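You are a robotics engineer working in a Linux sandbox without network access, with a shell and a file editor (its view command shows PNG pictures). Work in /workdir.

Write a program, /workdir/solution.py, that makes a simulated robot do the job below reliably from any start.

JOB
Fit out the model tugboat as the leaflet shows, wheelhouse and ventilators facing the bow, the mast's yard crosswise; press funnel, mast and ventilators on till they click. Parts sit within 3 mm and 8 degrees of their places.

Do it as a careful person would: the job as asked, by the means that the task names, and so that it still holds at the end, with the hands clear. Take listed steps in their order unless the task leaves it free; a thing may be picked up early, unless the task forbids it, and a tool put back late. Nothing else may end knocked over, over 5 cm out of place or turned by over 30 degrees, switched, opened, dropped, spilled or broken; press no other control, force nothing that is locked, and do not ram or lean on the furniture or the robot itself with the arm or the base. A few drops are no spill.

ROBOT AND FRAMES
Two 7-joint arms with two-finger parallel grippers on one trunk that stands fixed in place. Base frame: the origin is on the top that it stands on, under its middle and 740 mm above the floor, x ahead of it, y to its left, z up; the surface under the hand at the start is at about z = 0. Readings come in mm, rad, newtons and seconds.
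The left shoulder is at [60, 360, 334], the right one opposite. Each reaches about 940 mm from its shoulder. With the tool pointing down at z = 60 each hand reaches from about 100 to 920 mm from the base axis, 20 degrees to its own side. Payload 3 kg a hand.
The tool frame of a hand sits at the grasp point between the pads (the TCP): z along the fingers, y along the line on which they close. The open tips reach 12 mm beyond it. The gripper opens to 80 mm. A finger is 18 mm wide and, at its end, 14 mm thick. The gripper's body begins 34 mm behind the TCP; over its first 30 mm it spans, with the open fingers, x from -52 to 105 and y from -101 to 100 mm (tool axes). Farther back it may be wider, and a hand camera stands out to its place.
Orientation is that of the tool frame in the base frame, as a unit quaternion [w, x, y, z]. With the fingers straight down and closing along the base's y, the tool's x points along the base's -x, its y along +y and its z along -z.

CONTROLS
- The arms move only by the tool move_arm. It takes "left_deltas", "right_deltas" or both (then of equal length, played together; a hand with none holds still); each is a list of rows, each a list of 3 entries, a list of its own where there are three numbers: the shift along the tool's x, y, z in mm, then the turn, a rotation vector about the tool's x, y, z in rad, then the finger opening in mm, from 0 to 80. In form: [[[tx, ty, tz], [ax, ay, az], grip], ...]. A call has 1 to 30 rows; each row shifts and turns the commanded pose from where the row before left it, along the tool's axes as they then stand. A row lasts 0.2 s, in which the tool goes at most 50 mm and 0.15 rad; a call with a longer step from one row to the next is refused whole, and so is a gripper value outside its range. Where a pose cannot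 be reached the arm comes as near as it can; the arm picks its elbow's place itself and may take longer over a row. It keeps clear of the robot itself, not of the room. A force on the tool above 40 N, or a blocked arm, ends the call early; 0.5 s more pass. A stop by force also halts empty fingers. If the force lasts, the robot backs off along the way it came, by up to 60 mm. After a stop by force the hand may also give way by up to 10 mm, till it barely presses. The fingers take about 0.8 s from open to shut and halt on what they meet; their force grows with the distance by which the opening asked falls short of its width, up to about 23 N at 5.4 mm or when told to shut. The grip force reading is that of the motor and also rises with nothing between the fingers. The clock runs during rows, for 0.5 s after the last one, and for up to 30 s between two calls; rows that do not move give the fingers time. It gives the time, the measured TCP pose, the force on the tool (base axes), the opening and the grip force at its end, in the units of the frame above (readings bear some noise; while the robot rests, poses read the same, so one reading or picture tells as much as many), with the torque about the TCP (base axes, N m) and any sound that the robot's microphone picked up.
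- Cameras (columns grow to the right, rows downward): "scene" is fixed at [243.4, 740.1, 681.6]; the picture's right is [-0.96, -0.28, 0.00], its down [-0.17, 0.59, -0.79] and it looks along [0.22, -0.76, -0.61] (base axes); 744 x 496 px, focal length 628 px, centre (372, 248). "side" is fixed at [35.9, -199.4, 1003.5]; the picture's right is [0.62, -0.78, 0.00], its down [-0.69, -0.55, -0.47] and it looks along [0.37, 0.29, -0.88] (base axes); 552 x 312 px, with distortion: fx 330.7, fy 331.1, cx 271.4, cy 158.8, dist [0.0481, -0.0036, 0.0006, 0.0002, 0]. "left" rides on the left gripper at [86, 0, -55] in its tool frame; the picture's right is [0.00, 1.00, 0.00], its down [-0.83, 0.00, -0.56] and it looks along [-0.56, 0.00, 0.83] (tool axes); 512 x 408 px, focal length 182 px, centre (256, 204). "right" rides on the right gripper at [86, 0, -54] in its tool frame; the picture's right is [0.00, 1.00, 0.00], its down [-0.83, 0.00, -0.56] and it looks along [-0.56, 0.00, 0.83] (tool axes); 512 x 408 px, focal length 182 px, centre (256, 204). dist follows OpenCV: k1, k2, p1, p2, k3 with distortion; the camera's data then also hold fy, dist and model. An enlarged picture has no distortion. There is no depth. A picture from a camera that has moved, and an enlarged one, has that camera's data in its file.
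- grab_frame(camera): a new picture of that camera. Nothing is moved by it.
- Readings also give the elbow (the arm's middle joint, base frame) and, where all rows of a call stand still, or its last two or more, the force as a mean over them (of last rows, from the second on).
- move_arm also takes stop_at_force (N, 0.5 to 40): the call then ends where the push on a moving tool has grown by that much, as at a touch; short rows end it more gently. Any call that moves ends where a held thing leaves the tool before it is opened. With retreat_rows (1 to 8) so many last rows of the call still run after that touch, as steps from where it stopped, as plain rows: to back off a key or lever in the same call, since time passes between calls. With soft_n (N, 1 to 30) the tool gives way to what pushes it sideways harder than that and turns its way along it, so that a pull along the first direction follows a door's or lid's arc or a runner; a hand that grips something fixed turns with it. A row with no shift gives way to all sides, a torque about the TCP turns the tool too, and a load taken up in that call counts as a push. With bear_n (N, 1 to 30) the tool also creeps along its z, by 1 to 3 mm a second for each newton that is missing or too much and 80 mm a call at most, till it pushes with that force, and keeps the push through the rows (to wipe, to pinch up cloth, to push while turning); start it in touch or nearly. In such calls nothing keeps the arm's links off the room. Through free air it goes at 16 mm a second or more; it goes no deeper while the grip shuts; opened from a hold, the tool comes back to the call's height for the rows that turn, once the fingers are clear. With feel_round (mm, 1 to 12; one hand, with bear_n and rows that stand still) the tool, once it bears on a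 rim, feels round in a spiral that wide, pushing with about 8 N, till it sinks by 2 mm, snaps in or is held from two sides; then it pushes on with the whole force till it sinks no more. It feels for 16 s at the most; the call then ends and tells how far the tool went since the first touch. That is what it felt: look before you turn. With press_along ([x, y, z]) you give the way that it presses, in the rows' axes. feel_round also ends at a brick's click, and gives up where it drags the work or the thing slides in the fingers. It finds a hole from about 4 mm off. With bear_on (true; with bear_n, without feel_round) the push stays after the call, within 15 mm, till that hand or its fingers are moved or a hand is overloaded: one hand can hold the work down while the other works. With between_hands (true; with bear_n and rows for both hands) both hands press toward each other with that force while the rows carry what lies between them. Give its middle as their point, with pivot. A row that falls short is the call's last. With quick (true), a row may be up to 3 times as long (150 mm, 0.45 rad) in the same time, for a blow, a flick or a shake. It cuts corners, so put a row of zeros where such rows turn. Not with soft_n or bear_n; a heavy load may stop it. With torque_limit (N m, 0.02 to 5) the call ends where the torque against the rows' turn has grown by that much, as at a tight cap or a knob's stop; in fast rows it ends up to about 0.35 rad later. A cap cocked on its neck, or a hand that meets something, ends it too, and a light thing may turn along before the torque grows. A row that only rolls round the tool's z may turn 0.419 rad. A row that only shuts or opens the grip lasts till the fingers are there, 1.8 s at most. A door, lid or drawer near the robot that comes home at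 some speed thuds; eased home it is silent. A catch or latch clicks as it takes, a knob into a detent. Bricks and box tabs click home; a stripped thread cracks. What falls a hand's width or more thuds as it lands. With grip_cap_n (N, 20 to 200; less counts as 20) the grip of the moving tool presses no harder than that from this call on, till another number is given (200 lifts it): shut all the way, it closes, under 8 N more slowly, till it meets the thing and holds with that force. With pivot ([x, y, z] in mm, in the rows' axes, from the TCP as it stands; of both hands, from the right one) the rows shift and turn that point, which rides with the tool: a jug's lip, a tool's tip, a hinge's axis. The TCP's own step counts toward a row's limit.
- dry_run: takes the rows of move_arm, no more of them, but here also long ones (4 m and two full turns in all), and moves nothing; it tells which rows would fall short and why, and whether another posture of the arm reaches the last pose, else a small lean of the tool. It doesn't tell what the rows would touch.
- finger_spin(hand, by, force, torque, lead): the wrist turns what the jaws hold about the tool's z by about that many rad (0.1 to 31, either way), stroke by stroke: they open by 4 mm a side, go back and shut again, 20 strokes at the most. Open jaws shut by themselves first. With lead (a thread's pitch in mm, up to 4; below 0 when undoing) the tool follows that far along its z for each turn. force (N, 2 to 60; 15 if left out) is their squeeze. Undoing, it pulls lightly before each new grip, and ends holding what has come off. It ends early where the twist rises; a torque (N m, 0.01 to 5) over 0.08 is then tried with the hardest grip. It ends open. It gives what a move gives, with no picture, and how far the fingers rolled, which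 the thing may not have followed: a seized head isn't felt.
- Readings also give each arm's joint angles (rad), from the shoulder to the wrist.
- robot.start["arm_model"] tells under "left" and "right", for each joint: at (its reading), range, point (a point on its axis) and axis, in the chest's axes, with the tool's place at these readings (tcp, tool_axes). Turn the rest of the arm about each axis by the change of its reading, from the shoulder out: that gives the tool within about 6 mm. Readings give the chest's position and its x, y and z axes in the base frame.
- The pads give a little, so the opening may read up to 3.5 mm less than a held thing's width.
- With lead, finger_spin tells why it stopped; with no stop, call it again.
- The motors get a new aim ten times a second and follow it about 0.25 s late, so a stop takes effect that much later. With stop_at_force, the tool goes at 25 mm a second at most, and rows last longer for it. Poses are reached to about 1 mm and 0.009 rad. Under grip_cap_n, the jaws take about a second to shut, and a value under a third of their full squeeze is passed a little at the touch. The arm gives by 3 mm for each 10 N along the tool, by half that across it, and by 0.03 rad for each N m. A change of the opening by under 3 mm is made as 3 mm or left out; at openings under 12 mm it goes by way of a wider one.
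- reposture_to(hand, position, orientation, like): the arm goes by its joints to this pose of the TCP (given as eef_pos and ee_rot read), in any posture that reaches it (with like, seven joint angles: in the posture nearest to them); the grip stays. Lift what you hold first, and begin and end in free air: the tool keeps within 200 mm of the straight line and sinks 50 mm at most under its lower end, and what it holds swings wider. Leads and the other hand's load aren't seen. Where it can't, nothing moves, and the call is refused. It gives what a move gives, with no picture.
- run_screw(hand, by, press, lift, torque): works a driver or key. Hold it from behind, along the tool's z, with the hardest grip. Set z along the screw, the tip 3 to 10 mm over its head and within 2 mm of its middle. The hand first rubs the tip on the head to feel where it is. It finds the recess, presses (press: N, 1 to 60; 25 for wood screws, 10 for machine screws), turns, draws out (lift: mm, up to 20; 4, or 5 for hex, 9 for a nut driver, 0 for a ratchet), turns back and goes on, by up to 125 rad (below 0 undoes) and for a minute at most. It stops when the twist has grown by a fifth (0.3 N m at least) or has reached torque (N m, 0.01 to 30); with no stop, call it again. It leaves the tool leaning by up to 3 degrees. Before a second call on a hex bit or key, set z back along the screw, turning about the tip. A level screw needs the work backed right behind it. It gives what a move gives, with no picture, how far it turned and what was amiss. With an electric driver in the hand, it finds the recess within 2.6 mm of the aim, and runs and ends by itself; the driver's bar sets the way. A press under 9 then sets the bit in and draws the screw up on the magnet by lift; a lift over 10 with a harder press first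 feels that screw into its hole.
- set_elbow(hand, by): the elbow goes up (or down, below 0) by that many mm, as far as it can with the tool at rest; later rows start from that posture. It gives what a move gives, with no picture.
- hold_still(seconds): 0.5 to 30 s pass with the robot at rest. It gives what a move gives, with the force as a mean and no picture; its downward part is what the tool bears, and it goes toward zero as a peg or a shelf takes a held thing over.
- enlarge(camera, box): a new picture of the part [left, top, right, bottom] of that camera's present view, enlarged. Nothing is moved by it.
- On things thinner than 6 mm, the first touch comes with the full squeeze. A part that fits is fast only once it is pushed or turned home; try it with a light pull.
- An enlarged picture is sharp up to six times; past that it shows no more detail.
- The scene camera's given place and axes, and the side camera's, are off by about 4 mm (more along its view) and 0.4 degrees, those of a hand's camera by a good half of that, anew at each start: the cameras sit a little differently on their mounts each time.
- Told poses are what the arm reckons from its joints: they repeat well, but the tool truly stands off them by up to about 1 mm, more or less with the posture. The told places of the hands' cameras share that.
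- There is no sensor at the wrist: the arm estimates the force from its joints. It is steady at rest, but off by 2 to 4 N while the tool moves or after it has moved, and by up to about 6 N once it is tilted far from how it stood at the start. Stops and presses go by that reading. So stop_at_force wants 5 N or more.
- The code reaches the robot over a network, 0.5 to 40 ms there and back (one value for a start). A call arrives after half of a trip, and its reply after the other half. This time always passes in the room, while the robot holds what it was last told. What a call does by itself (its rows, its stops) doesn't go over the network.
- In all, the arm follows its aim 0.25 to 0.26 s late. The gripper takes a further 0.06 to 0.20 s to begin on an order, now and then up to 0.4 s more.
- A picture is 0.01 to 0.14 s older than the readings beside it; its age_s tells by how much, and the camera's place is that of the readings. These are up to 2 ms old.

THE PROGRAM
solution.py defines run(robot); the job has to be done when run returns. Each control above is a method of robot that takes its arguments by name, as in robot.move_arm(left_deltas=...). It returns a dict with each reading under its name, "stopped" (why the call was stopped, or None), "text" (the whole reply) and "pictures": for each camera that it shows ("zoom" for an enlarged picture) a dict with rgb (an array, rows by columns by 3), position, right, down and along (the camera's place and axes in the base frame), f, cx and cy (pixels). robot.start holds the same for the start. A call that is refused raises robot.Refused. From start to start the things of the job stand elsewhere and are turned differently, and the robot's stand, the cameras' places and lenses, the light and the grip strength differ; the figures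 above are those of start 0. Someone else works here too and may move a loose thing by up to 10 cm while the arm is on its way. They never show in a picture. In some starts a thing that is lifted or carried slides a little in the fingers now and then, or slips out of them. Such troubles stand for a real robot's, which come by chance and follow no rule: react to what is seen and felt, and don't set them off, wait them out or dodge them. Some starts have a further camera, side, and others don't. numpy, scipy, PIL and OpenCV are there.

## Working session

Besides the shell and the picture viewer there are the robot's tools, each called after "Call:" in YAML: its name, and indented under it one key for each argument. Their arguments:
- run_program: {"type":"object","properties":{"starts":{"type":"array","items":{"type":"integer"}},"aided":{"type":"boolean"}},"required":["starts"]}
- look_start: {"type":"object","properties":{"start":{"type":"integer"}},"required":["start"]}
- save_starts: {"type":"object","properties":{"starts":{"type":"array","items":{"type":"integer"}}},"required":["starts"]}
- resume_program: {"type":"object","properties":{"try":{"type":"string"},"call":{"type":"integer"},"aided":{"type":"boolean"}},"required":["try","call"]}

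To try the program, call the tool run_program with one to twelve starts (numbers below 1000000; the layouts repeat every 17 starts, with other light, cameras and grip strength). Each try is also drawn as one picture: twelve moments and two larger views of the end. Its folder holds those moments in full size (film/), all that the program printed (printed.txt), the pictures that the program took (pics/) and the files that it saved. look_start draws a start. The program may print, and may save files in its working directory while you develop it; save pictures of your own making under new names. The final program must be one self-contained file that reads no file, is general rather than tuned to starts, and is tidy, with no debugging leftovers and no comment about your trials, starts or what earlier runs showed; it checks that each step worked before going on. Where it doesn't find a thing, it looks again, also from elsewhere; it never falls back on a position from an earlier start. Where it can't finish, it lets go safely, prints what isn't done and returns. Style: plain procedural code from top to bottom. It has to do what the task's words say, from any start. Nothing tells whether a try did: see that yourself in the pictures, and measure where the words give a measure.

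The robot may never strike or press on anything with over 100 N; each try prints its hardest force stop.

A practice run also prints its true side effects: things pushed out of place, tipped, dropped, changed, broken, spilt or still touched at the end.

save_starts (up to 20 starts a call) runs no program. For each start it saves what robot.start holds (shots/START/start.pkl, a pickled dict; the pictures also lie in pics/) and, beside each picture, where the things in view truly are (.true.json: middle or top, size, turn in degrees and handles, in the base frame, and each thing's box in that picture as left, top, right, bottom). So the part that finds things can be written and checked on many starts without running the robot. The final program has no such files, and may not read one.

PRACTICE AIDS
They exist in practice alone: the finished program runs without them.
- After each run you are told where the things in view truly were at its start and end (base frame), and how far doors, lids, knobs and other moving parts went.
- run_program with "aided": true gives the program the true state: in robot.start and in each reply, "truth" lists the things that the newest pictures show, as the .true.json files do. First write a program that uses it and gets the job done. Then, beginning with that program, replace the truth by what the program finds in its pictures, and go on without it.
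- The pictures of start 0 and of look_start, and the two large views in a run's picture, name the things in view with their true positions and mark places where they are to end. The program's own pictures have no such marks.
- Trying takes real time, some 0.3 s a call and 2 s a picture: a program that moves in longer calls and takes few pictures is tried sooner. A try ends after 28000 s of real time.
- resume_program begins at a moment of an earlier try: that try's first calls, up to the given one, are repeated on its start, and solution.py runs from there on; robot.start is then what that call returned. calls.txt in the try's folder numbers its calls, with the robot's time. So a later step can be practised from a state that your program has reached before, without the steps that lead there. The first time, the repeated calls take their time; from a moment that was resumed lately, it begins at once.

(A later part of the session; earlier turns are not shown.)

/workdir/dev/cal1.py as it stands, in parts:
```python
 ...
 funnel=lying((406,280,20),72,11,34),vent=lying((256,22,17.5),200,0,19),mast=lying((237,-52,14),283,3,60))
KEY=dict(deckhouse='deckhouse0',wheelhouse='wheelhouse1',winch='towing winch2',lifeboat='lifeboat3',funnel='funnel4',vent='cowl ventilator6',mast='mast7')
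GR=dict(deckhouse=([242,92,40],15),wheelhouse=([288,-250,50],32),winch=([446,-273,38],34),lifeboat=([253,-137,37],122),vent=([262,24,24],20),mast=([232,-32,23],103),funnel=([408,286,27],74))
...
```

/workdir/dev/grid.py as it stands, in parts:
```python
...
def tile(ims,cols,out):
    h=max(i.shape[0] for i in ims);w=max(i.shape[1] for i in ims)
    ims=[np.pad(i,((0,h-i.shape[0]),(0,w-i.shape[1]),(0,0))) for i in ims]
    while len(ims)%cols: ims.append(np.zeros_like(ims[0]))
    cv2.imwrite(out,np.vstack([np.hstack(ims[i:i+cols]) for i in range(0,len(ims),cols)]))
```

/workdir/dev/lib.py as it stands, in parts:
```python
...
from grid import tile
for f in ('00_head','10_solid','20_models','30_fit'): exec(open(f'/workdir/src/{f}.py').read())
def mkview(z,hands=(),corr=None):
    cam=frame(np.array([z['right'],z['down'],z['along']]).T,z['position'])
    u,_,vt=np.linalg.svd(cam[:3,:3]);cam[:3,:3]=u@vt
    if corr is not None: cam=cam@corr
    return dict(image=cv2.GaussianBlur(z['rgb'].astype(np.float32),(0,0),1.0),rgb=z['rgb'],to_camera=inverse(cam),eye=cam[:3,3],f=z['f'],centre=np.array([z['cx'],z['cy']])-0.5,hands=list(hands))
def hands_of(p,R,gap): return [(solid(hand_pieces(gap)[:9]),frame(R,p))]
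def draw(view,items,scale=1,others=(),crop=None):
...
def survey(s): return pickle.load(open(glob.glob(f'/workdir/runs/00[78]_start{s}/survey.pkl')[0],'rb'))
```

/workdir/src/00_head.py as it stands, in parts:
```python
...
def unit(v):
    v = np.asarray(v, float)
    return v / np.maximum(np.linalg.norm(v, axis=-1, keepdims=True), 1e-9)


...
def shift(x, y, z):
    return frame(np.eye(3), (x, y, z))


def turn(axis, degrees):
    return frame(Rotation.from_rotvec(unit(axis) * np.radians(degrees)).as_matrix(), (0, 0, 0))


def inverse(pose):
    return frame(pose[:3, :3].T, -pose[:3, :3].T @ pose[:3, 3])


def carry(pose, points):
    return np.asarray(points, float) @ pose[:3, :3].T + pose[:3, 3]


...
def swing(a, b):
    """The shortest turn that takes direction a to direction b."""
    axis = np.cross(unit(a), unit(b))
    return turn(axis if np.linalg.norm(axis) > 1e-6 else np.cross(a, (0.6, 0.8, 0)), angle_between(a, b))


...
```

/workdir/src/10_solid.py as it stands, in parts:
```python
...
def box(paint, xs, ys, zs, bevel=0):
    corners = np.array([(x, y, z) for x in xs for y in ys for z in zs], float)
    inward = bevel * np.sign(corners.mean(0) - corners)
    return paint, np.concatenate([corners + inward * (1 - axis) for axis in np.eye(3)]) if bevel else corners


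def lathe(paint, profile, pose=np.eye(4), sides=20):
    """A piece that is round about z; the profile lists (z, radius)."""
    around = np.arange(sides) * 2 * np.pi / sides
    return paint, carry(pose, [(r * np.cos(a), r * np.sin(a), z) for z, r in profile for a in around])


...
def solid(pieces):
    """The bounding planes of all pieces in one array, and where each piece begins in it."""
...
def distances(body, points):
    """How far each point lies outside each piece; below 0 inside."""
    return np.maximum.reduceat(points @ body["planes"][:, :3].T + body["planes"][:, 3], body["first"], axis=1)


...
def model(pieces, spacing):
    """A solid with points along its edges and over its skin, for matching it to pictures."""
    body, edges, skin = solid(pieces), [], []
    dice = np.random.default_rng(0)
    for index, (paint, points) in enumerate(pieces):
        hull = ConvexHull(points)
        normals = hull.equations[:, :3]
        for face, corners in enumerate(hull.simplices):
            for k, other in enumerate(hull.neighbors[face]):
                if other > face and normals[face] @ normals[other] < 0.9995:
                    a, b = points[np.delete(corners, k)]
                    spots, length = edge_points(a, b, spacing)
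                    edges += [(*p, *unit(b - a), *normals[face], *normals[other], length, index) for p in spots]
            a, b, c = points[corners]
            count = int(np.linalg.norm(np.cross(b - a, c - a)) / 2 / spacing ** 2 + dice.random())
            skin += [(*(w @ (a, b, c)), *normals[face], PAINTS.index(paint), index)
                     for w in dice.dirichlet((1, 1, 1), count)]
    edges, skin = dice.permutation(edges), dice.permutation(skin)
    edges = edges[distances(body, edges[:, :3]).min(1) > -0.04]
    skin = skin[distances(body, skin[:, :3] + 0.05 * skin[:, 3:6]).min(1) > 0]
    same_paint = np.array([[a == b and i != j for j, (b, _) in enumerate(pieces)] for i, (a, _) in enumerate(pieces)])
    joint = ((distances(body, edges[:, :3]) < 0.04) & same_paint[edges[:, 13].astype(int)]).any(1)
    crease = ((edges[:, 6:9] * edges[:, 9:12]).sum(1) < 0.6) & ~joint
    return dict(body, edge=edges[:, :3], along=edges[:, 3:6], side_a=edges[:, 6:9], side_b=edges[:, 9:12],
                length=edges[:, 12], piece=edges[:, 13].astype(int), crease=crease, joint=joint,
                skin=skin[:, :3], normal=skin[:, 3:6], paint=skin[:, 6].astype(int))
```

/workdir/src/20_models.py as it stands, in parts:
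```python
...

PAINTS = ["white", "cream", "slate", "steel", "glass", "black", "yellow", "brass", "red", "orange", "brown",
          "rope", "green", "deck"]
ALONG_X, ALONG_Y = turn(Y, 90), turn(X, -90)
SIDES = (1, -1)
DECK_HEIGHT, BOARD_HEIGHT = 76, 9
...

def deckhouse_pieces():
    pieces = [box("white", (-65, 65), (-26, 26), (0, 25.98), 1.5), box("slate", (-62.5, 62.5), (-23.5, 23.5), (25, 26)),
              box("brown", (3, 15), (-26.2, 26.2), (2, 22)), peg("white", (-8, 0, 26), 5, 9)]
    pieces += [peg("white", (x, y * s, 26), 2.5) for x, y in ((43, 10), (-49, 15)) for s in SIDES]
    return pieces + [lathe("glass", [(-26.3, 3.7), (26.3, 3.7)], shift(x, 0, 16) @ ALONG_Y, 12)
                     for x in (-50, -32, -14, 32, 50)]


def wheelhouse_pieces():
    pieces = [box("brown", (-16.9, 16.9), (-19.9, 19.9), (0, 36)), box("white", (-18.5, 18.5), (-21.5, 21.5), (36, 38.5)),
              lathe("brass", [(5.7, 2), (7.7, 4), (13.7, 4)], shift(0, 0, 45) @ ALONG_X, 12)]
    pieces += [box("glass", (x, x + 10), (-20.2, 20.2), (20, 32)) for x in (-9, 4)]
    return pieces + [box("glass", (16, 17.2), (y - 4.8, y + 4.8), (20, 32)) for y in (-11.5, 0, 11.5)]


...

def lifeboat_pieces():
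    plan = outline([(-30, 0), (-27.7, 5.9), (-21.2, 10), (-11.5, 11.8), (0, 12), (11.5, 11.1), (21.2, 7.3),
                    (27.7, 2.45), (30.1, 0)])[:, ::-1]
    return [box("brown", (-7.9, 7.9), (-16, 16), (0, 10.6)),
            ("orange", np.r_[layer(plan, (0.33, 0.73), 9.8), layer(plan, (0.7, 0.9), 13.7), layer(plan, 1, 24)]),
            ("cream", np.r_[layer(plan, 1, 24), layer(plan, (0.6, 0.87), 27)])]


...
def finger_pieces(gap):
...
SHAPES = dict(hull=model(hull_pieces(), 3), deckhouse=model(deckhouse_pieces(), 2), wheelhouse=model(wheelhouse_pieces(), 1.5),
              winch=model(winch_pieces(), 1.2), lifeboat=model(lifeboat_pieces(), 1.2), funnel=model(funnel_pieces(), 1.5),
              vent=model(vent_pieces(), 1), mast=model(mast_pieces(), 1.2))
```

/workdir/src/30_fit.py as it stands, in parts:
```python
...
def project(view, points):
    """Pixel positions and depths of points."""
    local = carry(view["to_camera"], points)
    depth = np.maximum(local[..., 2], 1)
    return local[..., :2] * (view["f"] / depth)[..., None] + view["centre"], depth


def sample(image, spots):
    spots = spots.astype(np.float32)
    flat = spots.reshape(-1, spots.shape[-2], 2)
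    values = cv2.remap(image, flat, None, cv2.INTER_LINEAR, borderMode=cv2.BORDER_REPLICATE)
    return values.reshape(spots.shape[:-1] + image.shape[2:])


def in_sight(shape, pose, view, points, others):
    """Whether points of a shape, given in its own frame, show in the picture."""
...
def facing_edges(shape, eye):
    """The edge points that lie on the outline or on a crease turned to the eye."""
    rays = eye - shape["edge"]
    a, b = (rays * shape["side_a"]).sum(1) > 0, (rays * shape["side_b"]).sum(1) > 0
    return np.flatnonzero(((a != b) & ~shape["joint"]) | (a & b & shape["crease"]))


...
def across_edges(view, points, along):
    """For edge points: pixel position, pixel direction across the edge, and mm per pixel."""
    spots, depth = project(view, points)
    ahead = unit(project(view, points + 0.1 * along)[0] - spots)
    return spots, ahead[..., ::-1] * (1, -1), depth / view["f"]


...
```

```bash
cd /workdir
cat > src/40_find.py <<'E'
# ---------------------------------------------------------------- finding parts in pictures

def resting(kind, down):
    """The pose in which a part lies on the plane z = 0, its middle over the origin, with that side down."""
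    shape = SHAPES[kind]
    faces = ConvexHull(shape["corners"] - shape["middle"]).equations
    face = faces[(faces[:, :3] @ unit(down) / -faces[:, 3]).argmax()]
    return shift(0, 0, -face[3]) @ swing(face[:3], -Z) @ shift(*-shape["middle"])


ALL_SIDES = (-Z, X, -X, Y, -Y, Z)
RESTS = {kind: [resting(kind, down) for down in downs] for kind, downs in dict(
    deckhouse=ALL_SIDES, wheelhouse=ALL_SIDES, winch=(-Z, X, Y, Z), lifeboat=(-Z, X, -X, Z), funnel=(X, -Z, Z),
    vent=(X, -X, Y, -Y, Y - X, -Y - X, -Z), mast=(X,)).items()}


def on_level(view, spots, z):
    """The points at height z that pixels show."""
    rays = np.c_[(np.reshape(spots, (-1, 2)) - view["centre"]) / view["f"], np.ones(np.size(spots) // 2)]
    rays = rays @ view["to_camera"][:3, :3]
    return view["eye"] + rays * ((z - view["eye"][2]) / np.minimum(rays[:, 2], -0.01))[:, None]


def edge_maps(view, slack):
    """For eight directions, how clear an edge lies within slack pixels."""
    level = view["image"].mean(2) + 30
    gx, gy = (cv2.Sobel(view["image"], cv2.CV_32F, k, 1 - k) / 4 / level[..., None] for k in (1, 0))
    whole = (gx ** 2 + gy ** 2).sum(2) + 1e-6
    maps = []
    for angle in np.arange(8) * np.pi / 8:
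        part = ((gx * np.float32(np.cos(angle)) + gy * np.float32(np.sin(angle))) ** 2).sum(2)
        clear = part / (part + 0.09 ** 2) * (part / whole) ** 3
        maps.append(cv2.GaussianBlur(cv2.dilate(clear, np.ones((slack, slack))), (0, 0), slack / 2))
    return np.array(maps)


def look_up(maps, layers, spots, slides):
    """The mean of the maps' values at the spots, for each slide of all spots together."""
    height, width = maps.shape[1:]
    columns = np.clip(spots[:, :1].round().astype(int) + slides[:, 0], 0, width - 1)
    rows = np.clip(spots[:, 1:].round().astype(int) + slides[:, 1], 0, height - 1)
    return maps.ravel()[(layers[:, None] * height + rows) * width + columns].mean(0)


def facing_skin(shape, pose, view, count):
    rays = unit(carry(inverse(pose), view["eye"]) - shape["skin"][:5 * count])
    chosen = np.flatnonzero((rays * shape["normal"][:5 * count]).sum(1) > np.linspace(0.2, 0.9, 5 * count))
    return chosen[in_sight(shape, pose, view, shape["skin"][chosen], [])]


def guesses(kind, view, place, spread):
    """Tries every resting pose and heading of a part near a place; returns (score, pose) pairs, best first."""
    shape, found = SHAPES[kind], []
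    centre, depth = project(view, place + (0, 0, 12))
    pixel = depth / view["f"]
    edges = edge_maps(view, max(2, round(2.5 / pixel)))
    steps = np.unique((np.arange(-spread, spread + 1, 1.8) / pixel).round().astype(int))
    slides = np.stack(np.meshgrid(steps, steps), -1).reshape(-1, 2)
    for rest in RESTS[kind]:
        for heading in np.linspace(0, 360, 4 * round(shape["radius"] / 2.8), endpoint=False):
            pose = shift(*place) @ turn(Z, heading) @ rest
            pick = facing_edges(shape, carry(inverse(pose), view["eye"]))[:110]
            pick = pick[in_sight(shape, pose, view, shape["edge"][pick], [])]
            skin = facing_skin(shape, pose, view, 60)
            if len(pick) < 25 or len(skin) < 10:
                continue
            spots, across, _ = across_edges(view, carry(pose, shape["edge"][pick]), shape["along"][pick] @ pose[:3, :3].T)
            score = look_up(edges, (np.arctan2(across[:, 1], across[:, 0]) * 8 / np.pi).round().astype(int) % 8, spots, slides)
            if "paints" in view:
                score += 0.6 * look_up(view["paints"], shape["paint"][skin], project(view, carry(pose, shape["skin"][skin]))[0], slides)
            moved = on_level(view, centre + slides[score.argmax()], place[2] + 12)[0] - place - (0, 0, 12)
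            found.append((score.max(), shift(*moved) @ pose))
    return sorted(found, key=lambda guess: -guess[0])


E
cd dev && sed -i "s/'30_fit')/'30_fit','40_find')/" lib.py && cat >> lib.py <<'E'
KIND={'deckhouse':'deckhouse','wheelhouse':'wheelhouse','towing winch':'winch','lifeboat':'lifeboat','funnel':'funnel','cowl ventilator':'vent','mast':'mast'}
def truth(s):
    import json
    T={}
    for f in glob.glob(f'/workdir/shots/{s}/pics/*.true.json'):
        for t in json.load(open(f))['things']: T[t['name'],tuple(t['centre'])]=t
    for t in survey(s)[2]:
        if not any(n==t['name'] and np.linalg.norm(np.subtract(c,t['centre']))<4 for n,c in T): T[t['name'],tuple(t['centre'])]=t
    return [dict(t,kind=KIND[t['name']]) for t in T.values() if t['name'] in KIND]
def survey_views(s):
    MO=pickle.load(open('/workdir/dev/mounts.pkl','rb'));bx,by,tr,D=survey(s)
    return bx,by,[dict(mkview(x[3],hands_of(*x[4],80),shift(*MO[s,x[0]]-(0,0,1.3))),hand=x[0]) for x in D if x[2][1]<200]
def crop(v,items,P,half=45,size=150):
    c,d=project(v,np.array(P,float));k=size/(2*half*v['f']/d);im=draw(v,items,k)
    im=np.pad(im,((size,size),(size,size),(0,0)));u,w=np.clip((c*k+size/2).astype(int),0,np.array(im.shape[1::-1])-size)
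    return im[w:w+size,u:u+size]
E
cat > /tmp/a.py <<'E'
import sys,time; sys.path.insert(0,'/workdir/dev')
from lib import *
from multiprocessing import Pool
cv2.setNumThreads(1)
def one(s):
    bx,by,V=survey_views(s);out=[]
    for t in truth(s):
        k=t['kind'];c=np.array(t['centre']);M=SHAPES[k]
        def q(v):
            u,d=project(v,c);return min(min(u[0],511-u[0],u[1],407-u[1])*d/v['f']-M['radius'],0)*.02+v['f']/d
        v=max(V,key=q);z=9 if abs(c[0]-bx)<140 and abs(c[1]-by)<275 else 0
        g=guesses(k,v,np.r_[c[:2],z],4)
        vs=[w for w in V if (lambda u:0<u[0]<512 and 0<u[1]<408)(project(w,c)[0])]
        r=[fit(M,p,vs,reaches=(4,3,2,1.5,1),leeway=(5,12),play=1) for _,p in g[:4]]
        if not r: print(s,k,'none');continue
        P,sh=max(r,key=lambda x:x[1]);e=carry(P,M['middle'])-c
        out.append((s,k,P,sh,e,crop(v,[(M,P)],c,M['radius']+8,110)))
    return out
t=time.time()
R=sum(Pool(2).map(one,range(17)),[]);print(time.time()-t,len(R))
pickle.dump([r[:5] for r in R],open('/workdir/dev/poses.pkl','wb'))
R.sort(key=lambda r:(r[1],r[0]))
for r in R:
    if r[3]<.6 or np.linalg.norm(r[4])>3.5: print(r[0],r[1],round(r[3],2),r[4].round(1))
tile([r[5] for r in R],17,'/tmp/m.png')
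E
OMP_NUM_THREADS=1 OPENBLAS_NUM_THREADS=1 timeout 570 python3 /tmp/a.py
```

```text
35.11657381057739 136
0 deckhouse 0.75 [-1.2  1.5 -3. ]
1 deckhouse 0.94 [-1.1  0.  -8. ]
2 deckhouse 0.76 [ -0.3   0.4 -11.8]
3 deckhouse 0.6 [  0.9   0.1 -16. ]
4 deckhouse 0.85 [ -0.3  -0.2 -10.2]
5 deckhouse 0.6 [  0.9  -0.6 -13.4]
7 deckhouse 0.61 [ 2.4 -2.2 -9.3]
11 deckhouse 0.65 [-1.6  3.  -4.6]
13 deckhouse 0.74 [-2.  -0.3 -7.3]
14 deckhouse 0.83 [-0.1  0.9 -9.8]
13 funnel 0.74 [-3.7  1.8 -2.4]
13 lifeboat 0.88 [-3.9  0.3  0.5]
5 mast 0.6 [-2.4  0.3  0.5]
10 mast 0.49 [ 0.2  0.6 -3.2]
14 mast 0.69 [-0.  -1.1 -4.6]
0 vent 0.61 [-0.1  1.7 -4.1]
1 vent 0.68 [ 1.   0.7 -3.5]
3 vent 0.5 [3.3 2.2 0.2]
4 vent 0.55 [-1.3 -0.1 -2.8]
4 vent 0.64 [-3.   1.4 -2.1]
5 vent 0.72 [ 0.4  1.5 -6.9]
5 vent 0.69 [ 1.3  2.2 -3.7]
6 vent 0.55 [ 6.3  1.7 -6. ]
6 vent 0.53 [ 0.4  0.2 -3.9]
8 vent 0.52 [-2.5  0.3 -2.5]
8 vent 0.54 [-2.6 -0.1 -6.7]
9 vent 0.64 [-2.1  0.1 -4.2]
9 vent 0.59 [-1.9  3.2 -4.6]
10 vent 0.79 [ 0.9  1.4 -3.2]
11 vent 0.57 [ 1.6  3.  -2.9]
11 vent 0.47 [-2.1  3.6 -5.8]
12 vent 0.67 [-0.4  0.5 -5.3]
12 vent 0.53 [ 1.5  0.4 -6. ]
13 vent 0.46 [-3.7  0.5 -4.9]
13 vent 0.53 [-2.9  2.1 -1.5]
14 vent 0.8 [ 2.1  2.  -4.1]
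14 vent 0.53 [ 0.3  1.5 -3.3]
15 vent 0.7 [-0.5  1.4 -3.2]
15 vent 0.67 [-0.6  1.6 -3.6]
16 vent 0.8 [-1.  -0.8 -5.9]
16 vent 0.83 [ 0.9 -0.2 -5.7]
1 wheelhouse 0.35 [ 4.3 -1.7 -7.7]
5 wheelhouse 0.61 [-1.3  0.9 -3.4]
7 wheelhouse 0.5 [ 3.9 -3.8 -4.4]
9 wheelhouse 0.77 [-1.1  1.8 -3. ]
2 winch 0.51 [2.6 1.1 0.1]
3 winch 0.57 [-1.8 -0.3 -6.7]
4 winch 0.59 [ 0.  -1.2 -5.9]
5 winch 0.61 [-1.1  1.1 -3.4]
8 winch 0.54 [-0.4  1.7 -6.9]
9 winch 0.57 [-1.   0.1 -4.9]
11 winch 0.52 [-1.7 -0.9 -4. ]
12 winch 0.61 [ 0.4 -1.3 -5.1]
13 winch 0.53 [-0.3  0.4 -1. ]
14 winch 0.57 [-1.2  0.6 -3.2]
```

View /tmp/m.png

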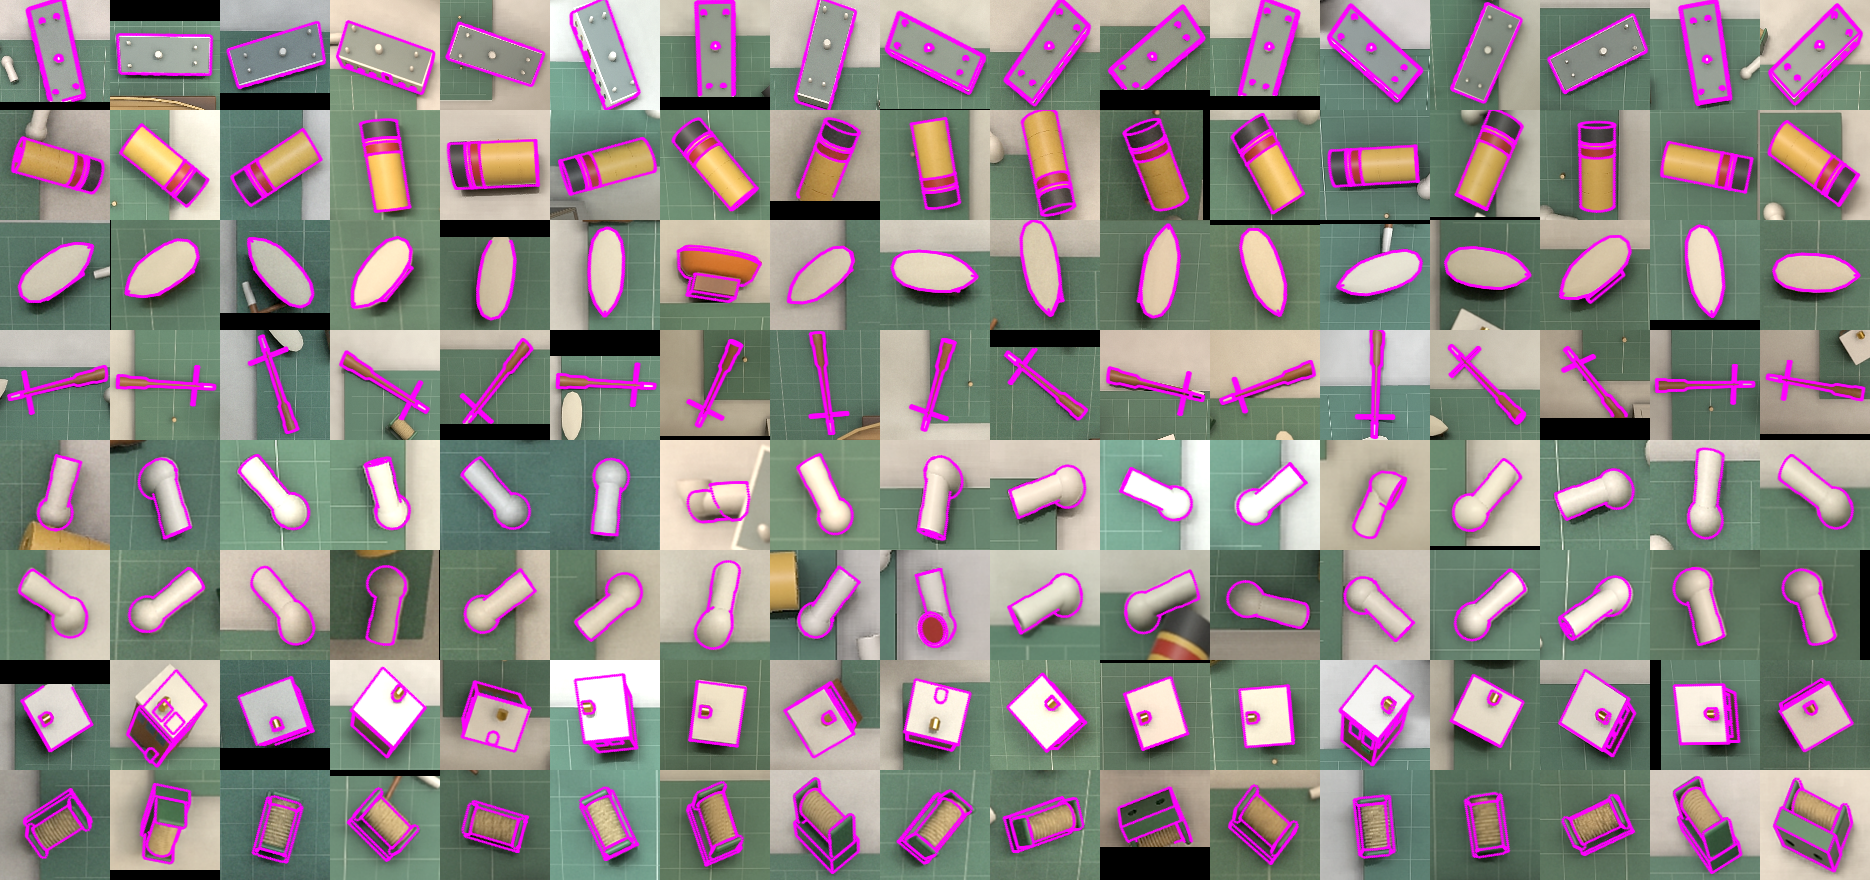

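```bash
cd /workdir/dev && cat > /tmp/a.py <<'E'
import sys,time; sys.path.insert(0,'/workdir/dev')
from lib import *
np.set_printoptions(precision=2,suppress=True,linewidth=170)
R=pickle.load(open('poses.pkl','rb'))
def feat(c):
    l=np.log(c+4);return np.stack([l[...,0]-l[...,1],l[...,2]-l[...,1],l.mean(-1)],-1)
S={};refs=[]
for s in range(17):
    bx,by,V=survey_views(s);T=truth(s);o={}
    for v in V:
        F=feat(v['image']);H,W=F.shape[:2];g=np.stack(np.meshgrid(np.arange(0,W,4),np.arange(0,H,4)),-1).reshape(-1,2)
        P=on_level(v,g,9);f=F[g[:,1],g[:,0]];d=np.abs(P[:,:2]-(bx,by))-(140,275)
        b=(d.max(1)<-8)&(f[:,0]<-.15)
        if b.sum()<200: continue
        ref=np.median(f[b],0);o.setdefault(v['hand'],[]).append(ref)
        S.setdefault('board',[]).append(f[b][::40]-ref)
        tb=(d.max(1)>8)&(P[:,0]<bx+150)&(P[:,0]>bx-230)
        S.setdefault('table',[]).append(f[tb][::40]-ref)
        items=[(k,p) for s_,k,p,sh,e in R if s_==s and sh>.5 and not(k in('deckhouse','wheelhouse') and p[2,2]<.9) and (s,k) not in ((4,'wheelhouse'),(8,'wheelhouse'))]+[('hull',shift(bx+55,by,76)@turn(Z,90))]
        for k,p in items:
            M=SHAPES[k];sk=facing_skin(M,p,v,300)
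            if len(sk)<5: continue
            f=sample(F,project(v,carry(p,M['skin'][sk]))[0])-ref
            for c in set(M['paint'][sk]): S.setdefault(PAINTS[c]+' '+k,[]).append(f[M['paint'][sk]==c])
    if s%2==0: print(s,[(np.mean(a,0),np.std(a,0)) for a in o.values()])
for k in sorted(S):
    a=np.concatenate(S[k]);q=np.percentile(a,[10,50,90],axis=0);print('%-18s'%k,len(a),q[1],q[0],q[2])
E
python3 /tmp/a.py | sed 's/array//g'
```

```text
0 [(([-0.32, -0.16,  4.36], dtype=float32), ([0.  , 0.  , 0.04], dtype=float32)), (([-0.28, -0.17,  4.51], dtype=float32), ([0.  , 0.  , 0.07], dtype=float32))]
2 [(([-0.37, -0.12,  4.3 ], dtype=float32), ([0.  , 0.  , 0.03], dtype=float32)), (([-0.37, -0.11,  4.39], dtype=float32), ([0.01, 0.  , 0.06], dtype=float32))]
4 [(([-0.28, -0.23,  4.31], dtype=float32), ([0.  , 0.  , 0.07], dtype=float32)), (([-0.28, -0.22,  4.5 ], dtype=float32), ([0.  , 0.  , 0.03], dtype=float32))]
6 [(([-0.27, -0.29,  4.27], dtype=float32), ([0.  , 0.  , 0.06], dtype=float32)), (([-0.3 , -0.24,  4.46], dtype=float32), ([0.  , 0.  , 0.04], dtype=float32))]
8 [(([-0.3 , -0.2 ,  4.46], dtype=float32), ([0.  , 0.  , 0.04], dtype=float32)), (([-0.3 , -0.24,  4.43], dtype=float32), ([0.  , 0.  , 0.03], dtype=float32))]
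10 [(([-0.24, -0.24,  4.34], dtype=float32), ([0.  , 0.  , 0.04], dtype=float32)), (([-0.27, -0.26,  4.33], dtype=float32), ([0.  , 0.  , 0.05], dtype=float32))]
12 [(([-0.36, -0.12,  4.51], dtype=float32), ([0.  , 0.  , 0.03], dtype=float32)), (([-0.32, -0.14,  4.41], dtype=float32), ([0.  , 0.  , 0.02], dtype=float32))]
14 [(([-0.27, -0.24,  4.27], dtype=float32), ([0.  , 0.  , 0.04], dtype=float32)), (([-0.3 , -0.2 ,  4.32], dtype=float32), ([0.  , 0.  , 0.05], dtype=float32))]
16 [(([-0.26, -0.22,  4.4 ], dtype=float32), ([0.  , 0.  , 0.05], dtype=float32)), (([-0.27, -0.23,  4.49], dtype=float32), ([0.  , 0.  , 0.06], dtype=float32))]
black funnel       4816 [ 0.35  0.13 -0.56] [ 0.22 -0.09 -0.95] [ 0.46  0.18 -0.14]
black mast         58 [ 0.75 -0.38 -1.22] [ 0.59 -0.61 -1.62] [ 0.89 -0.24 -0.9 ]
black vent         50 [ 0.27  0.04 -0.12] [ 0.13  0.   -0.45] [0.34 0.08 0.27]
board              19131 [ 0.  0. -0.] [-0.01 -0.02 -0.2 ] [0.03 0.01 0.09]
brass wheelhouse   510 [ 0.47 -0.25  0.27] [ 0.38 -0.78 -0.22] [0.59 0.03 0.69]
brown deckhouse    63 [ 0.49 -0.25 -1.02] [ 0.29 -0.34 -1.14] [ 0.63 -0.03 -0.54]
brown lifeboat     1396 [ 0.55 -0.13 -0.38] [ 0.36 -0.37 -1.28] [ 0.69 -0.01  0.2 ]
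brown mast         26376 [ 0.71 -0.23 -0.22] [ 0.51 -0.37 -0.55] [ 0.78 -0.09  0.04]
brown wheelhouse   2079 [ 0.56 -0.26 -0.89] [ 0.24 -0.44 -1.19] [ 0.68 -0.04 -0.49]
cream lifeboat     26496 [0.37 0.04 0.72] [0.35 0.02 0.56] [0.38 0.05 0.79]
deck hull          37040 [ 0.59 -0.27  0.23] [ 0.55 -0.3   0.01] [ 0.61 -0.23  0.35]
glass deckhouse    96 [ 0.29 -0.05 -0.3 ] [ 0.21 -0.18 -0.6 ] [0.37 0.02 0.11]
glass wheelhouse   471 [ 0.2   0.05 -0.82] [-0.01 -0.1  -1.04] [ 0.41  0.19 -0.56]
green winch        8849 [ 0.   -0.11 -0.53] [-0.19 -0.22 -1.02] [ 0.27  0.   -0.01]
orange lifeboat    1244 [ 0.97 -0.7  -0.08] [ 0.42 -0.8  -0.42] [ 1.   -0.02  0.2 ]
red funnel         2974 [ 1.2  -0.13 -0.24] [ 0.8  -0.39 -0.56] [1.48 0.06 0.2 ]
red vent           311 [ 1.43  0.02 -0.36] [ 0.82 -0.03 -0.46] [1.54 0.07 0.09]
rope winch         6673 [ 0.48 -0.19  0.22] [ 0.38 -0.22 -0.2 ] [ 0.49 -0.16  0.37]
slate deckhouse    11489 [0.25 0.13 0.36] [0.24 0.12 0.3 ] [0.27 0.13 0.43]
steel hull         391 [0.4  0.09 0.47] [ 0.34 -0.1   0.14] [0.52 0.16 0.82]
table              24900 [0.35 0.11 0.63] [0.34 0.08 0.4 ] [0.37 0.13 0.74]
white deckhouse    15123 [0.25 0.12 0.36] [0.24 0.11 0.27] [0.32 0.13 0.66]
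white mast         2836 [0.35 0.1  0.63] [0.31 0.06 0.27] [0.37 0.11 0.8 ]
white vent         48745 [0.35 0.1  0.67] [0.31 0.05 0.12] [0.36 0.12 0.85]
white wheelhouse   13912 [0.35 0.11 0.88] [0.33 0.09 0.6 ] [0.36 0.13 0.96]
yellow funnel      16680 [ 0.56 -0.54  0.31] [ 0.52 -0.62 -0.01] [ 0.59 -0.35  0.52]
```

```bash
cd /workdir && python3 - <<'E'
s=open('src/20_models.py').read()
i=s.index('PAINTS =');j=s.index('ALONG_X,')
s=s[:i]+'''# Each paint as log(red/green), log(blue/green) and log(brightness), taken against the green board.
TINTS = dict(white=(0.35, 0.11, 0.7), cream=(0.37, 0.04, 0.7), slate=(0.25, 0.13, 0.35), steel=(0.38, 0.1, 0.45),
             glass=(0.22, 0.05, -0.7), black=(0.35, 0.13, -0.6), yellow=(0.56, -0.54, 0.3), brass=(0.5, -0.4, 0.25),
             red=(1.3, -0.05, -0.25), orange=(0.97, -0.7, -0.1), brown=(0.67, -0.26, -0.35), rope=(0.48, -0.19, 0.2),
             green=(-0.05, -0.12, -0.5), deck=(0.59, -0.27, 0.23), board=(0, 0, 0))
PAINTS = list(TINTS)
'''+s[j:]
s=s.replace("(0, 25.98), 1.5)","(0, 25.9), 1.5)")
open('src/20_models.py','w').write(s)
s=open('src/10_solid.py').read()
s=s.replace('''    same_paint =''','''    paint = skin[:, 6].astype(int)
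    skin = skin[np.argsort(dice.random(len(skin)) * np.bincount(paint)[paint] ** 0.5)]  # rare paints come early
    same_paint =''')
open('src/10_solid.py','w').write(s)
s=open('src/40_find.py').read()
s=s.replace('''def edge_maps(''','''def tints(image):
    logs = np.log(image + 4)
    return np.stack([logs[..., 0] - logs[..., 1], logs[..., 2] - logs[..., 1], logs.mean(-1)], -1)


def likeness(tint, paint):
    """From 0 to 1, how well tints agree with a paint's; shade counts for less than too much light."""
    off = tint - np.float32(paint)
    leeway = 0.035 + 0.2 * np.linalg.norm(np.float32(paint)[..., :2] - np.float32(TINTS["white"][:2]), axis=-1)
    misfit = (off[..., 0] ** 2 + off[..., 1] ** 2) / leeway ** 2 + (off[..., 2] / np.where(off[..., 2] > 0, 0.3, 0.6)) ** 2
    return (1 / (1 + misfit / 3) ** 2).astype(np.float32)


def edge_maps(''')
s=s.replace('''            if "paints" in view:
                score += 0.6 * look_up(view["paints"], shape["paint"][skin], project(view, carry(pose, shape["skin"][skin]))[0], slides)
''','''            score += look_up(paints, shape["paint"][skin], project(view, carry(pose, shape["skin"][skin]))[0], slides)
''').replace('''    steps = np.unique(''','''    paints = np.array([likeness(view["tint"], tint) for tint in TINTS.values()])
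    steps = np.unique(''')
s=s.replace('''    return shift(0, 0, -face[3]) @ swing(face[:3], -Z) @ shift(*-shape["middle"])''','''    pose = shift(0, 0, -face[3]) @ swing(face[:3], -Z) @ shift(*-shape["middle"])
    return shift(*-carry(pose, shape["skin"].mean(0))[:2], 0) @ pose''')
s+='''def agreement(kind, pose, views, others=()):
    """From 0 to 1, how well the colours in the pictures agree with a part in that pose."""
    shape, marks = SHAPES[kind], [np.zeros(1)]
    for view in views:
        skin = facing_skin(shape, pose, view, 100)
        skin = skin[in_sight(shape, pose, view, shape["skin"][skin], list(others))]
        if len(skin):
            seen = sample(view["tint"], project(view, carry(pose, shape["skin"][skin]))[0])
            marks.append(likeness(seen, np.array(list(TINTS.values()))[shape["paint"][skin]]))
    return np.concatenate(marks).mean()


def room_round(view, point):
    """How far a point lies inside a picture, in mm."""
    spot, depth = project(view, point)
    return min(*spot, *(view["image"].shape[1::-1] - spot)) * depth / view["f"]


def recognise(kind, views, place, spread, others):
    """The best match of a part that rests near a place, as (score from 0 to 2, pose)."""
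    shape = SHAPES[kind]
    views = [view for view in views if room_round(view, place) > 0]
    if not views:
        return 0, None
    best_view = max(views, key=lambda v: v["f"] / project(v, place)[1] * min(1, room_round(v, place) / shape["radius"]))
    tried, matches = [], [(0, None)]
    for _, start in guesses(kind, best_view, place, spread):
        if len(tried) < 5 and all(gap_between(kind, start, pose) > 0.25 * shape["radius"] for pose in tried):
            tried.append(start)
            pose, share = fit(shape, start, views, others, (4, 3, 2, 1.5, 1), (3, 12), play=1)
            matches.append((share + agreement(kind, pose, views, others), pose))
    return max(matches, key=lambda match: match[0])


def gap_between(kind, a, b):
    """How far the skin of a part in one pose is from itself in another, at the most."""
    points = SHAPES[kind]["skin"][:60]
    return np.linalg.norm(carry(a, points) - carry(b, points), axis=1).max()


def floor_at(point):
    inside = np.abs(carry(inverse(PLACES["board"]), point)[..., :2]) < BOARD_HALF
    return BOARD_HEIGHT * inside.all(-1)


def odd_pixels(view):
    """How much each pixel of the work area differs from the bare board or table."""
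    height, width = view["image"].shape[:2]
    ground = on_level(view, np.mgrid[:height, :width][::-1].reshape(2, -1).T, BOARD_HEIGHT).reshape(height, width, 3)
    local = carry(inverse(PLACES["board"]), ground)
    outside = (np.abs(local[..., :2]) - BOARD_HALF).max(-1)
    light = np.clip(view["tint"][..., 2] * 80 + 128, 0, 255).astype(np.uint8)
    relief = np.abs(light - cv2.medianBlur(light, 71).astype(np.float32)) / 80
    colour = np.linalg.norm(view["tint"][..., :2] - np.where(outside[..., None] < 0, 0, TINTS["white"][:2]), axis=2)
    odd = np.clip(np.maximum(colour / 0.1, relief / 0.15) - 0.3, 0, 1).astype(np.float32)
    odd[(np.abs(outside) < 5) | (distances(room(), ground.reshape(-1, 3) + 5 * Z).min(1) < 0).reshape(height, width)] = 0
    return odd


def leads(kind, views, others):
    """Places where the colours hint at a part, the likeliest first."""
    shape, found = SHAPES[kind], []
    for view in views:
        if "odd" not in view:
            view["odd"] = odd_pixels(view)
        hint = view["odd"] * np.max([likeness(view["tint"], TINTS[PAINTS[p]]) for p in set(shape["paint"])
                                     if PAINTS[p] not in ("black", "glass")], axis=0)
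        for body, pose in others + view["hands"][:0]:
            cv2.fillConvexPoly(hint, cv2.convexHull(project(view, carry(pose, body["corners"]))[0].astype(np.int32)), 0)
        pixel = (view["eye"][2] - 20) / view["f"]
        hint = cv2.GaussianBlur(hint, (0, 0), 0.25 * np.ptp(shape["corners"], axis=0).min() / pixel + 2 / pixel)
        for _ in range(6):
            _, strength, _, spot = cv2.minMaxLoc(hint)
            cv2.circle(hint, spot, int(25 / pixel), 0, -1)
            found.append((strength, on_level(view, spot, 20)[0]))
    places = []
    for strength, place in sorted(found, key=lambda lead: -lead[0]):
        if strength > 0.08 and all(np.linalg.norm(place - other) > 15 for other in places):
            places.append(place)
    return [np.r_[place[:2], floor_at(place)] for place in places]


def search(kind, views, others):
    """The pose of a loose part in the pictures, or None."""
    best = 0, None
    for place in leads(kind, views, others)[:10]:
        best = max(best, recognise(kind, views, place, 8 + 0.3 * SHAPES[kind]["radius"], others), key=lambda match: match[0])
        if best[0] > 1.4:
            break
    return best


'''
open('src/40_find.py','w').write(s)
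E
cat > src/25_room.py <<'E'
# ---------------------------------------------------------------- the room

BOARD_HALF = np.array([140, 275])
PLACES = {}  # poses of the board, the hull and the parts, as last seen


def room():
    """What stands round the board and has to be kept clear of: leaflet, walls, shelf, trunk and shoulders."""
    leaflet = [(x, y, z) for x, z in ((168, 0), (345, 275), (400, 275), (400, 0)) for y in (-285, 285)]
    furniture = [("", np.array(leaflet, float)), box("", (380, 900), (-900, 900), (0, 1200)),
                 box("", (-900, 900), (-900, -630), (0, 1200)), box("", (135, 900), (-900, 900), (690, 1200))]
    trunk = [lathe("", [(0, 55), (700, 55)], sides=8)]
    trunk += [lathe("", [(0, 85), (400, 75)], shift(55, 360 * s, 0), 8) for s in SIDES]
    return solid([(paint, carry(PLACES["board"], points)) for paint, points in furniture] + trunk)


E
cd dev && sed -i "s/'20_models','30_fit'/'20_models','25_room','30_fit'/" lib.py && cat >> lib.py <<'E'
def add_tints(V):
    for h in ('left','right'):
        f=np.concatenate([tints(v['image'][::4,::4]).reshape(-1,3) for v in V if v['hand']==h])
        ref=np.median(f[f[:,0]<-.15],0)
        for v in V:
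            if v['hand']==h: v['tint']=tints(v['image'])-ref
E
cat > det.py <<'E'
import sys,time
from lib import *
from multiprocessing import Pool
cv2.setNumThreads(1)
def one(s):
    bx,by,V=survey_views(s);add_tints(V);out=[];T=truth(s);t0=time.time()
    PLACES['board']=shift(bx,by,0);others=[(SHAPES['hull'],shift(bx+55,by,76)@turn(Z,90))]
    for k in ('deckhouse','funnel','wheelhouse','lifeboat','winch','mast','vent','vent'):
        M=SHAPES[k];sc,P=search(k,V,others)
        if P is None: print(s,k,'none');continue
        others.append((M,P));c=carry(P,M['middle'])
        e=min((c-t['centre'] for t in T if t['kind']==k),key=np.linalg.norm)
        v=max(V,key=lambda v:v['f']/project(v,c)[1]*min(1,room_round(v,c)/M['radius']))
        out.append((s,k,P,sc,e,crop(v,[(M,P)],c,M['radius']+8,110),time.time()-t0))
    return out
if __name__=='__main__':
    R=sum(Pool(2).map(one,range(17),1),[]);print('time',max(r[6] for r in R),np.mean([r[6] for r in R[7::8]]))
    pickle.dump([r[:5] for r in R],open('/workdir/dev/poses.pkl','wb'))
    R.sort(key=lambda r:(r[1],r[0]))
    for r in R:
        if r[3]<1.25 or np.linalg.norm(r[4])>4: print(r[0],r[1],round(r[3],2),r[4].round(1))
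    tile([r[5] for r in R],17,'/tmp/m.png')
E
export OMP_NUM_THREADS=1 OPENBLAS_NUM_THREADS=1; timeout 570 python3 det.py
```

```text
time 65.41599822044373 47.541379788342645
11 deckhouse 1.52 [-1.2  1.5 -5.1]
13 funnel 1.37 [-3.9  1.8 -2.8]
6 lifeboat 1.21 [-1.5  0.6 -1.9]
0 mast 0.73 [-165.9   27.2   -9.2]
1 mast 0.56 [-300.   -98.9   -9.7]
2 mast 0.64 [-250.2  577.1   -8.2]
3 mast 0.72 [-165.3  259.2   -9.6]
4 mast 0.81 [-191.   215.    -9.2]
5 mast 0.65 [ -9.2 499.6  -7.5]
6 mast 0.66 [22.7 -7.6 -8. ]
7 mast 0.68 [ 181.6 -131.5   -7.9]
8 mast 0.59 [-362.8  601.2   -7.1]
9 mast 0.65 [-213.6  -80.    -5.1]
10 mast 0.58 [-142.2   70.1   -7.2]
11 mast 1.06 [-0.9  0.8 -2.1]
12 mast 1.04 [-0.8  1.  -4. ]
13 mast 1.0 [-2.8  0.6 -2.8]
15 mast 0.59 [118.4 447.3  -9.4]
16 mast 0.64 [-400.3  271.1  -10.6]
0 vent 1.21 [-63.5  23.  -14.8]
1 vent 1.18 [ 64.6 -67.1  -6.2]
2 vent 1.23 [-238.3 -243.7  -13.3]
3 vent 1.12 [-192.4 -399.6   -8.5]
4 vent 1.23 [-2.3 -0.3  0.8]
4 vent 1.22 [-131.8 -220.   -10.2]
5 vent 1.33 [-295.3  162.2   -8.9]
5 vent 1.27 [ 0.4  1.7 -5. ]
6 vent 1.31 [ 0.2  0.2 -4.7]
6 vent 1.24 [-198.6 -569.8   -6.3]
8 vent 1.24 [-132.  -414.2  -11.7]
8 vent 1.14 [ -73.6 -159.6   -7.2]
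9 vent 1.29 [-1.9  3.2 -4.6]
9 vent 1.23 [-2.   0.1 -4. ]
10 vent 1.14 [-197.  -562.7   -3.6]
11 vent 1.19 [-2.   3.6 -5.3]
11 vent 1.18 [-119.  -487.7   -4.9]
12 vent 1.36 [-136.  -252.3   -9.5]
12 vent 1.33 [-127.9 -405.5  -11.3]
13 vent 1.24 [-3.8  2.7  2.1]
13 vent 1.24 [-1.000e-01 -2.877e+02 -3.900e+00]
14 vent 1.22 [-252.4   28.8   -2.9]
14 vent 1.2 [-202.4 -223.2   -4. ]
15 vent 1.21 [-0.1  1.9 -3.7]
16 vent 1.47 [-1.  -0.7 -5.5]
16 vent 1.5 [ 0.7 -0.3 -4.9]
1 wheelhouse 1.22 [314.  224.9  -9.3]
4 wheelhouse 1.14 [ 1.6 -0.8 -3. ]
5 wheelhouse 1.1 [-2.   0.8 -3.6]
7 wheelhouse 1.25 [ 4.4 -6.8  2. ]
9 wheelhouse 1.25 [-1.1  1.6 -3.1]
12 wheelhouse 1.22 [-1.5 -0.3 -2.6]
1 winch 1.17 [ 0.2 -0.6 -1.9]
2 winch 1.25 [0.7 0.3 1.6]
3 winch 1.24 [-1.7 -0.3 -5.9]
4 winch 1.2 [ 0.3 -0.3 -4. ]
5 winch 1.24 [-1.   1.1 -2.8]
8 winch 1.17 [-0.2  0.1 -3.4]
9 winch 1.2 [-1.1  0.9 -3. ]
11 winch 1.2 [-1.5 -0.8 -3.1]
12 winch 1.37 [ 0.6 -0.7 -4.4]
13 winch 1.24 [-2.1  0.1 -3.2]
14 winch 1.19 [-1.1  0.1 -3.6]
```

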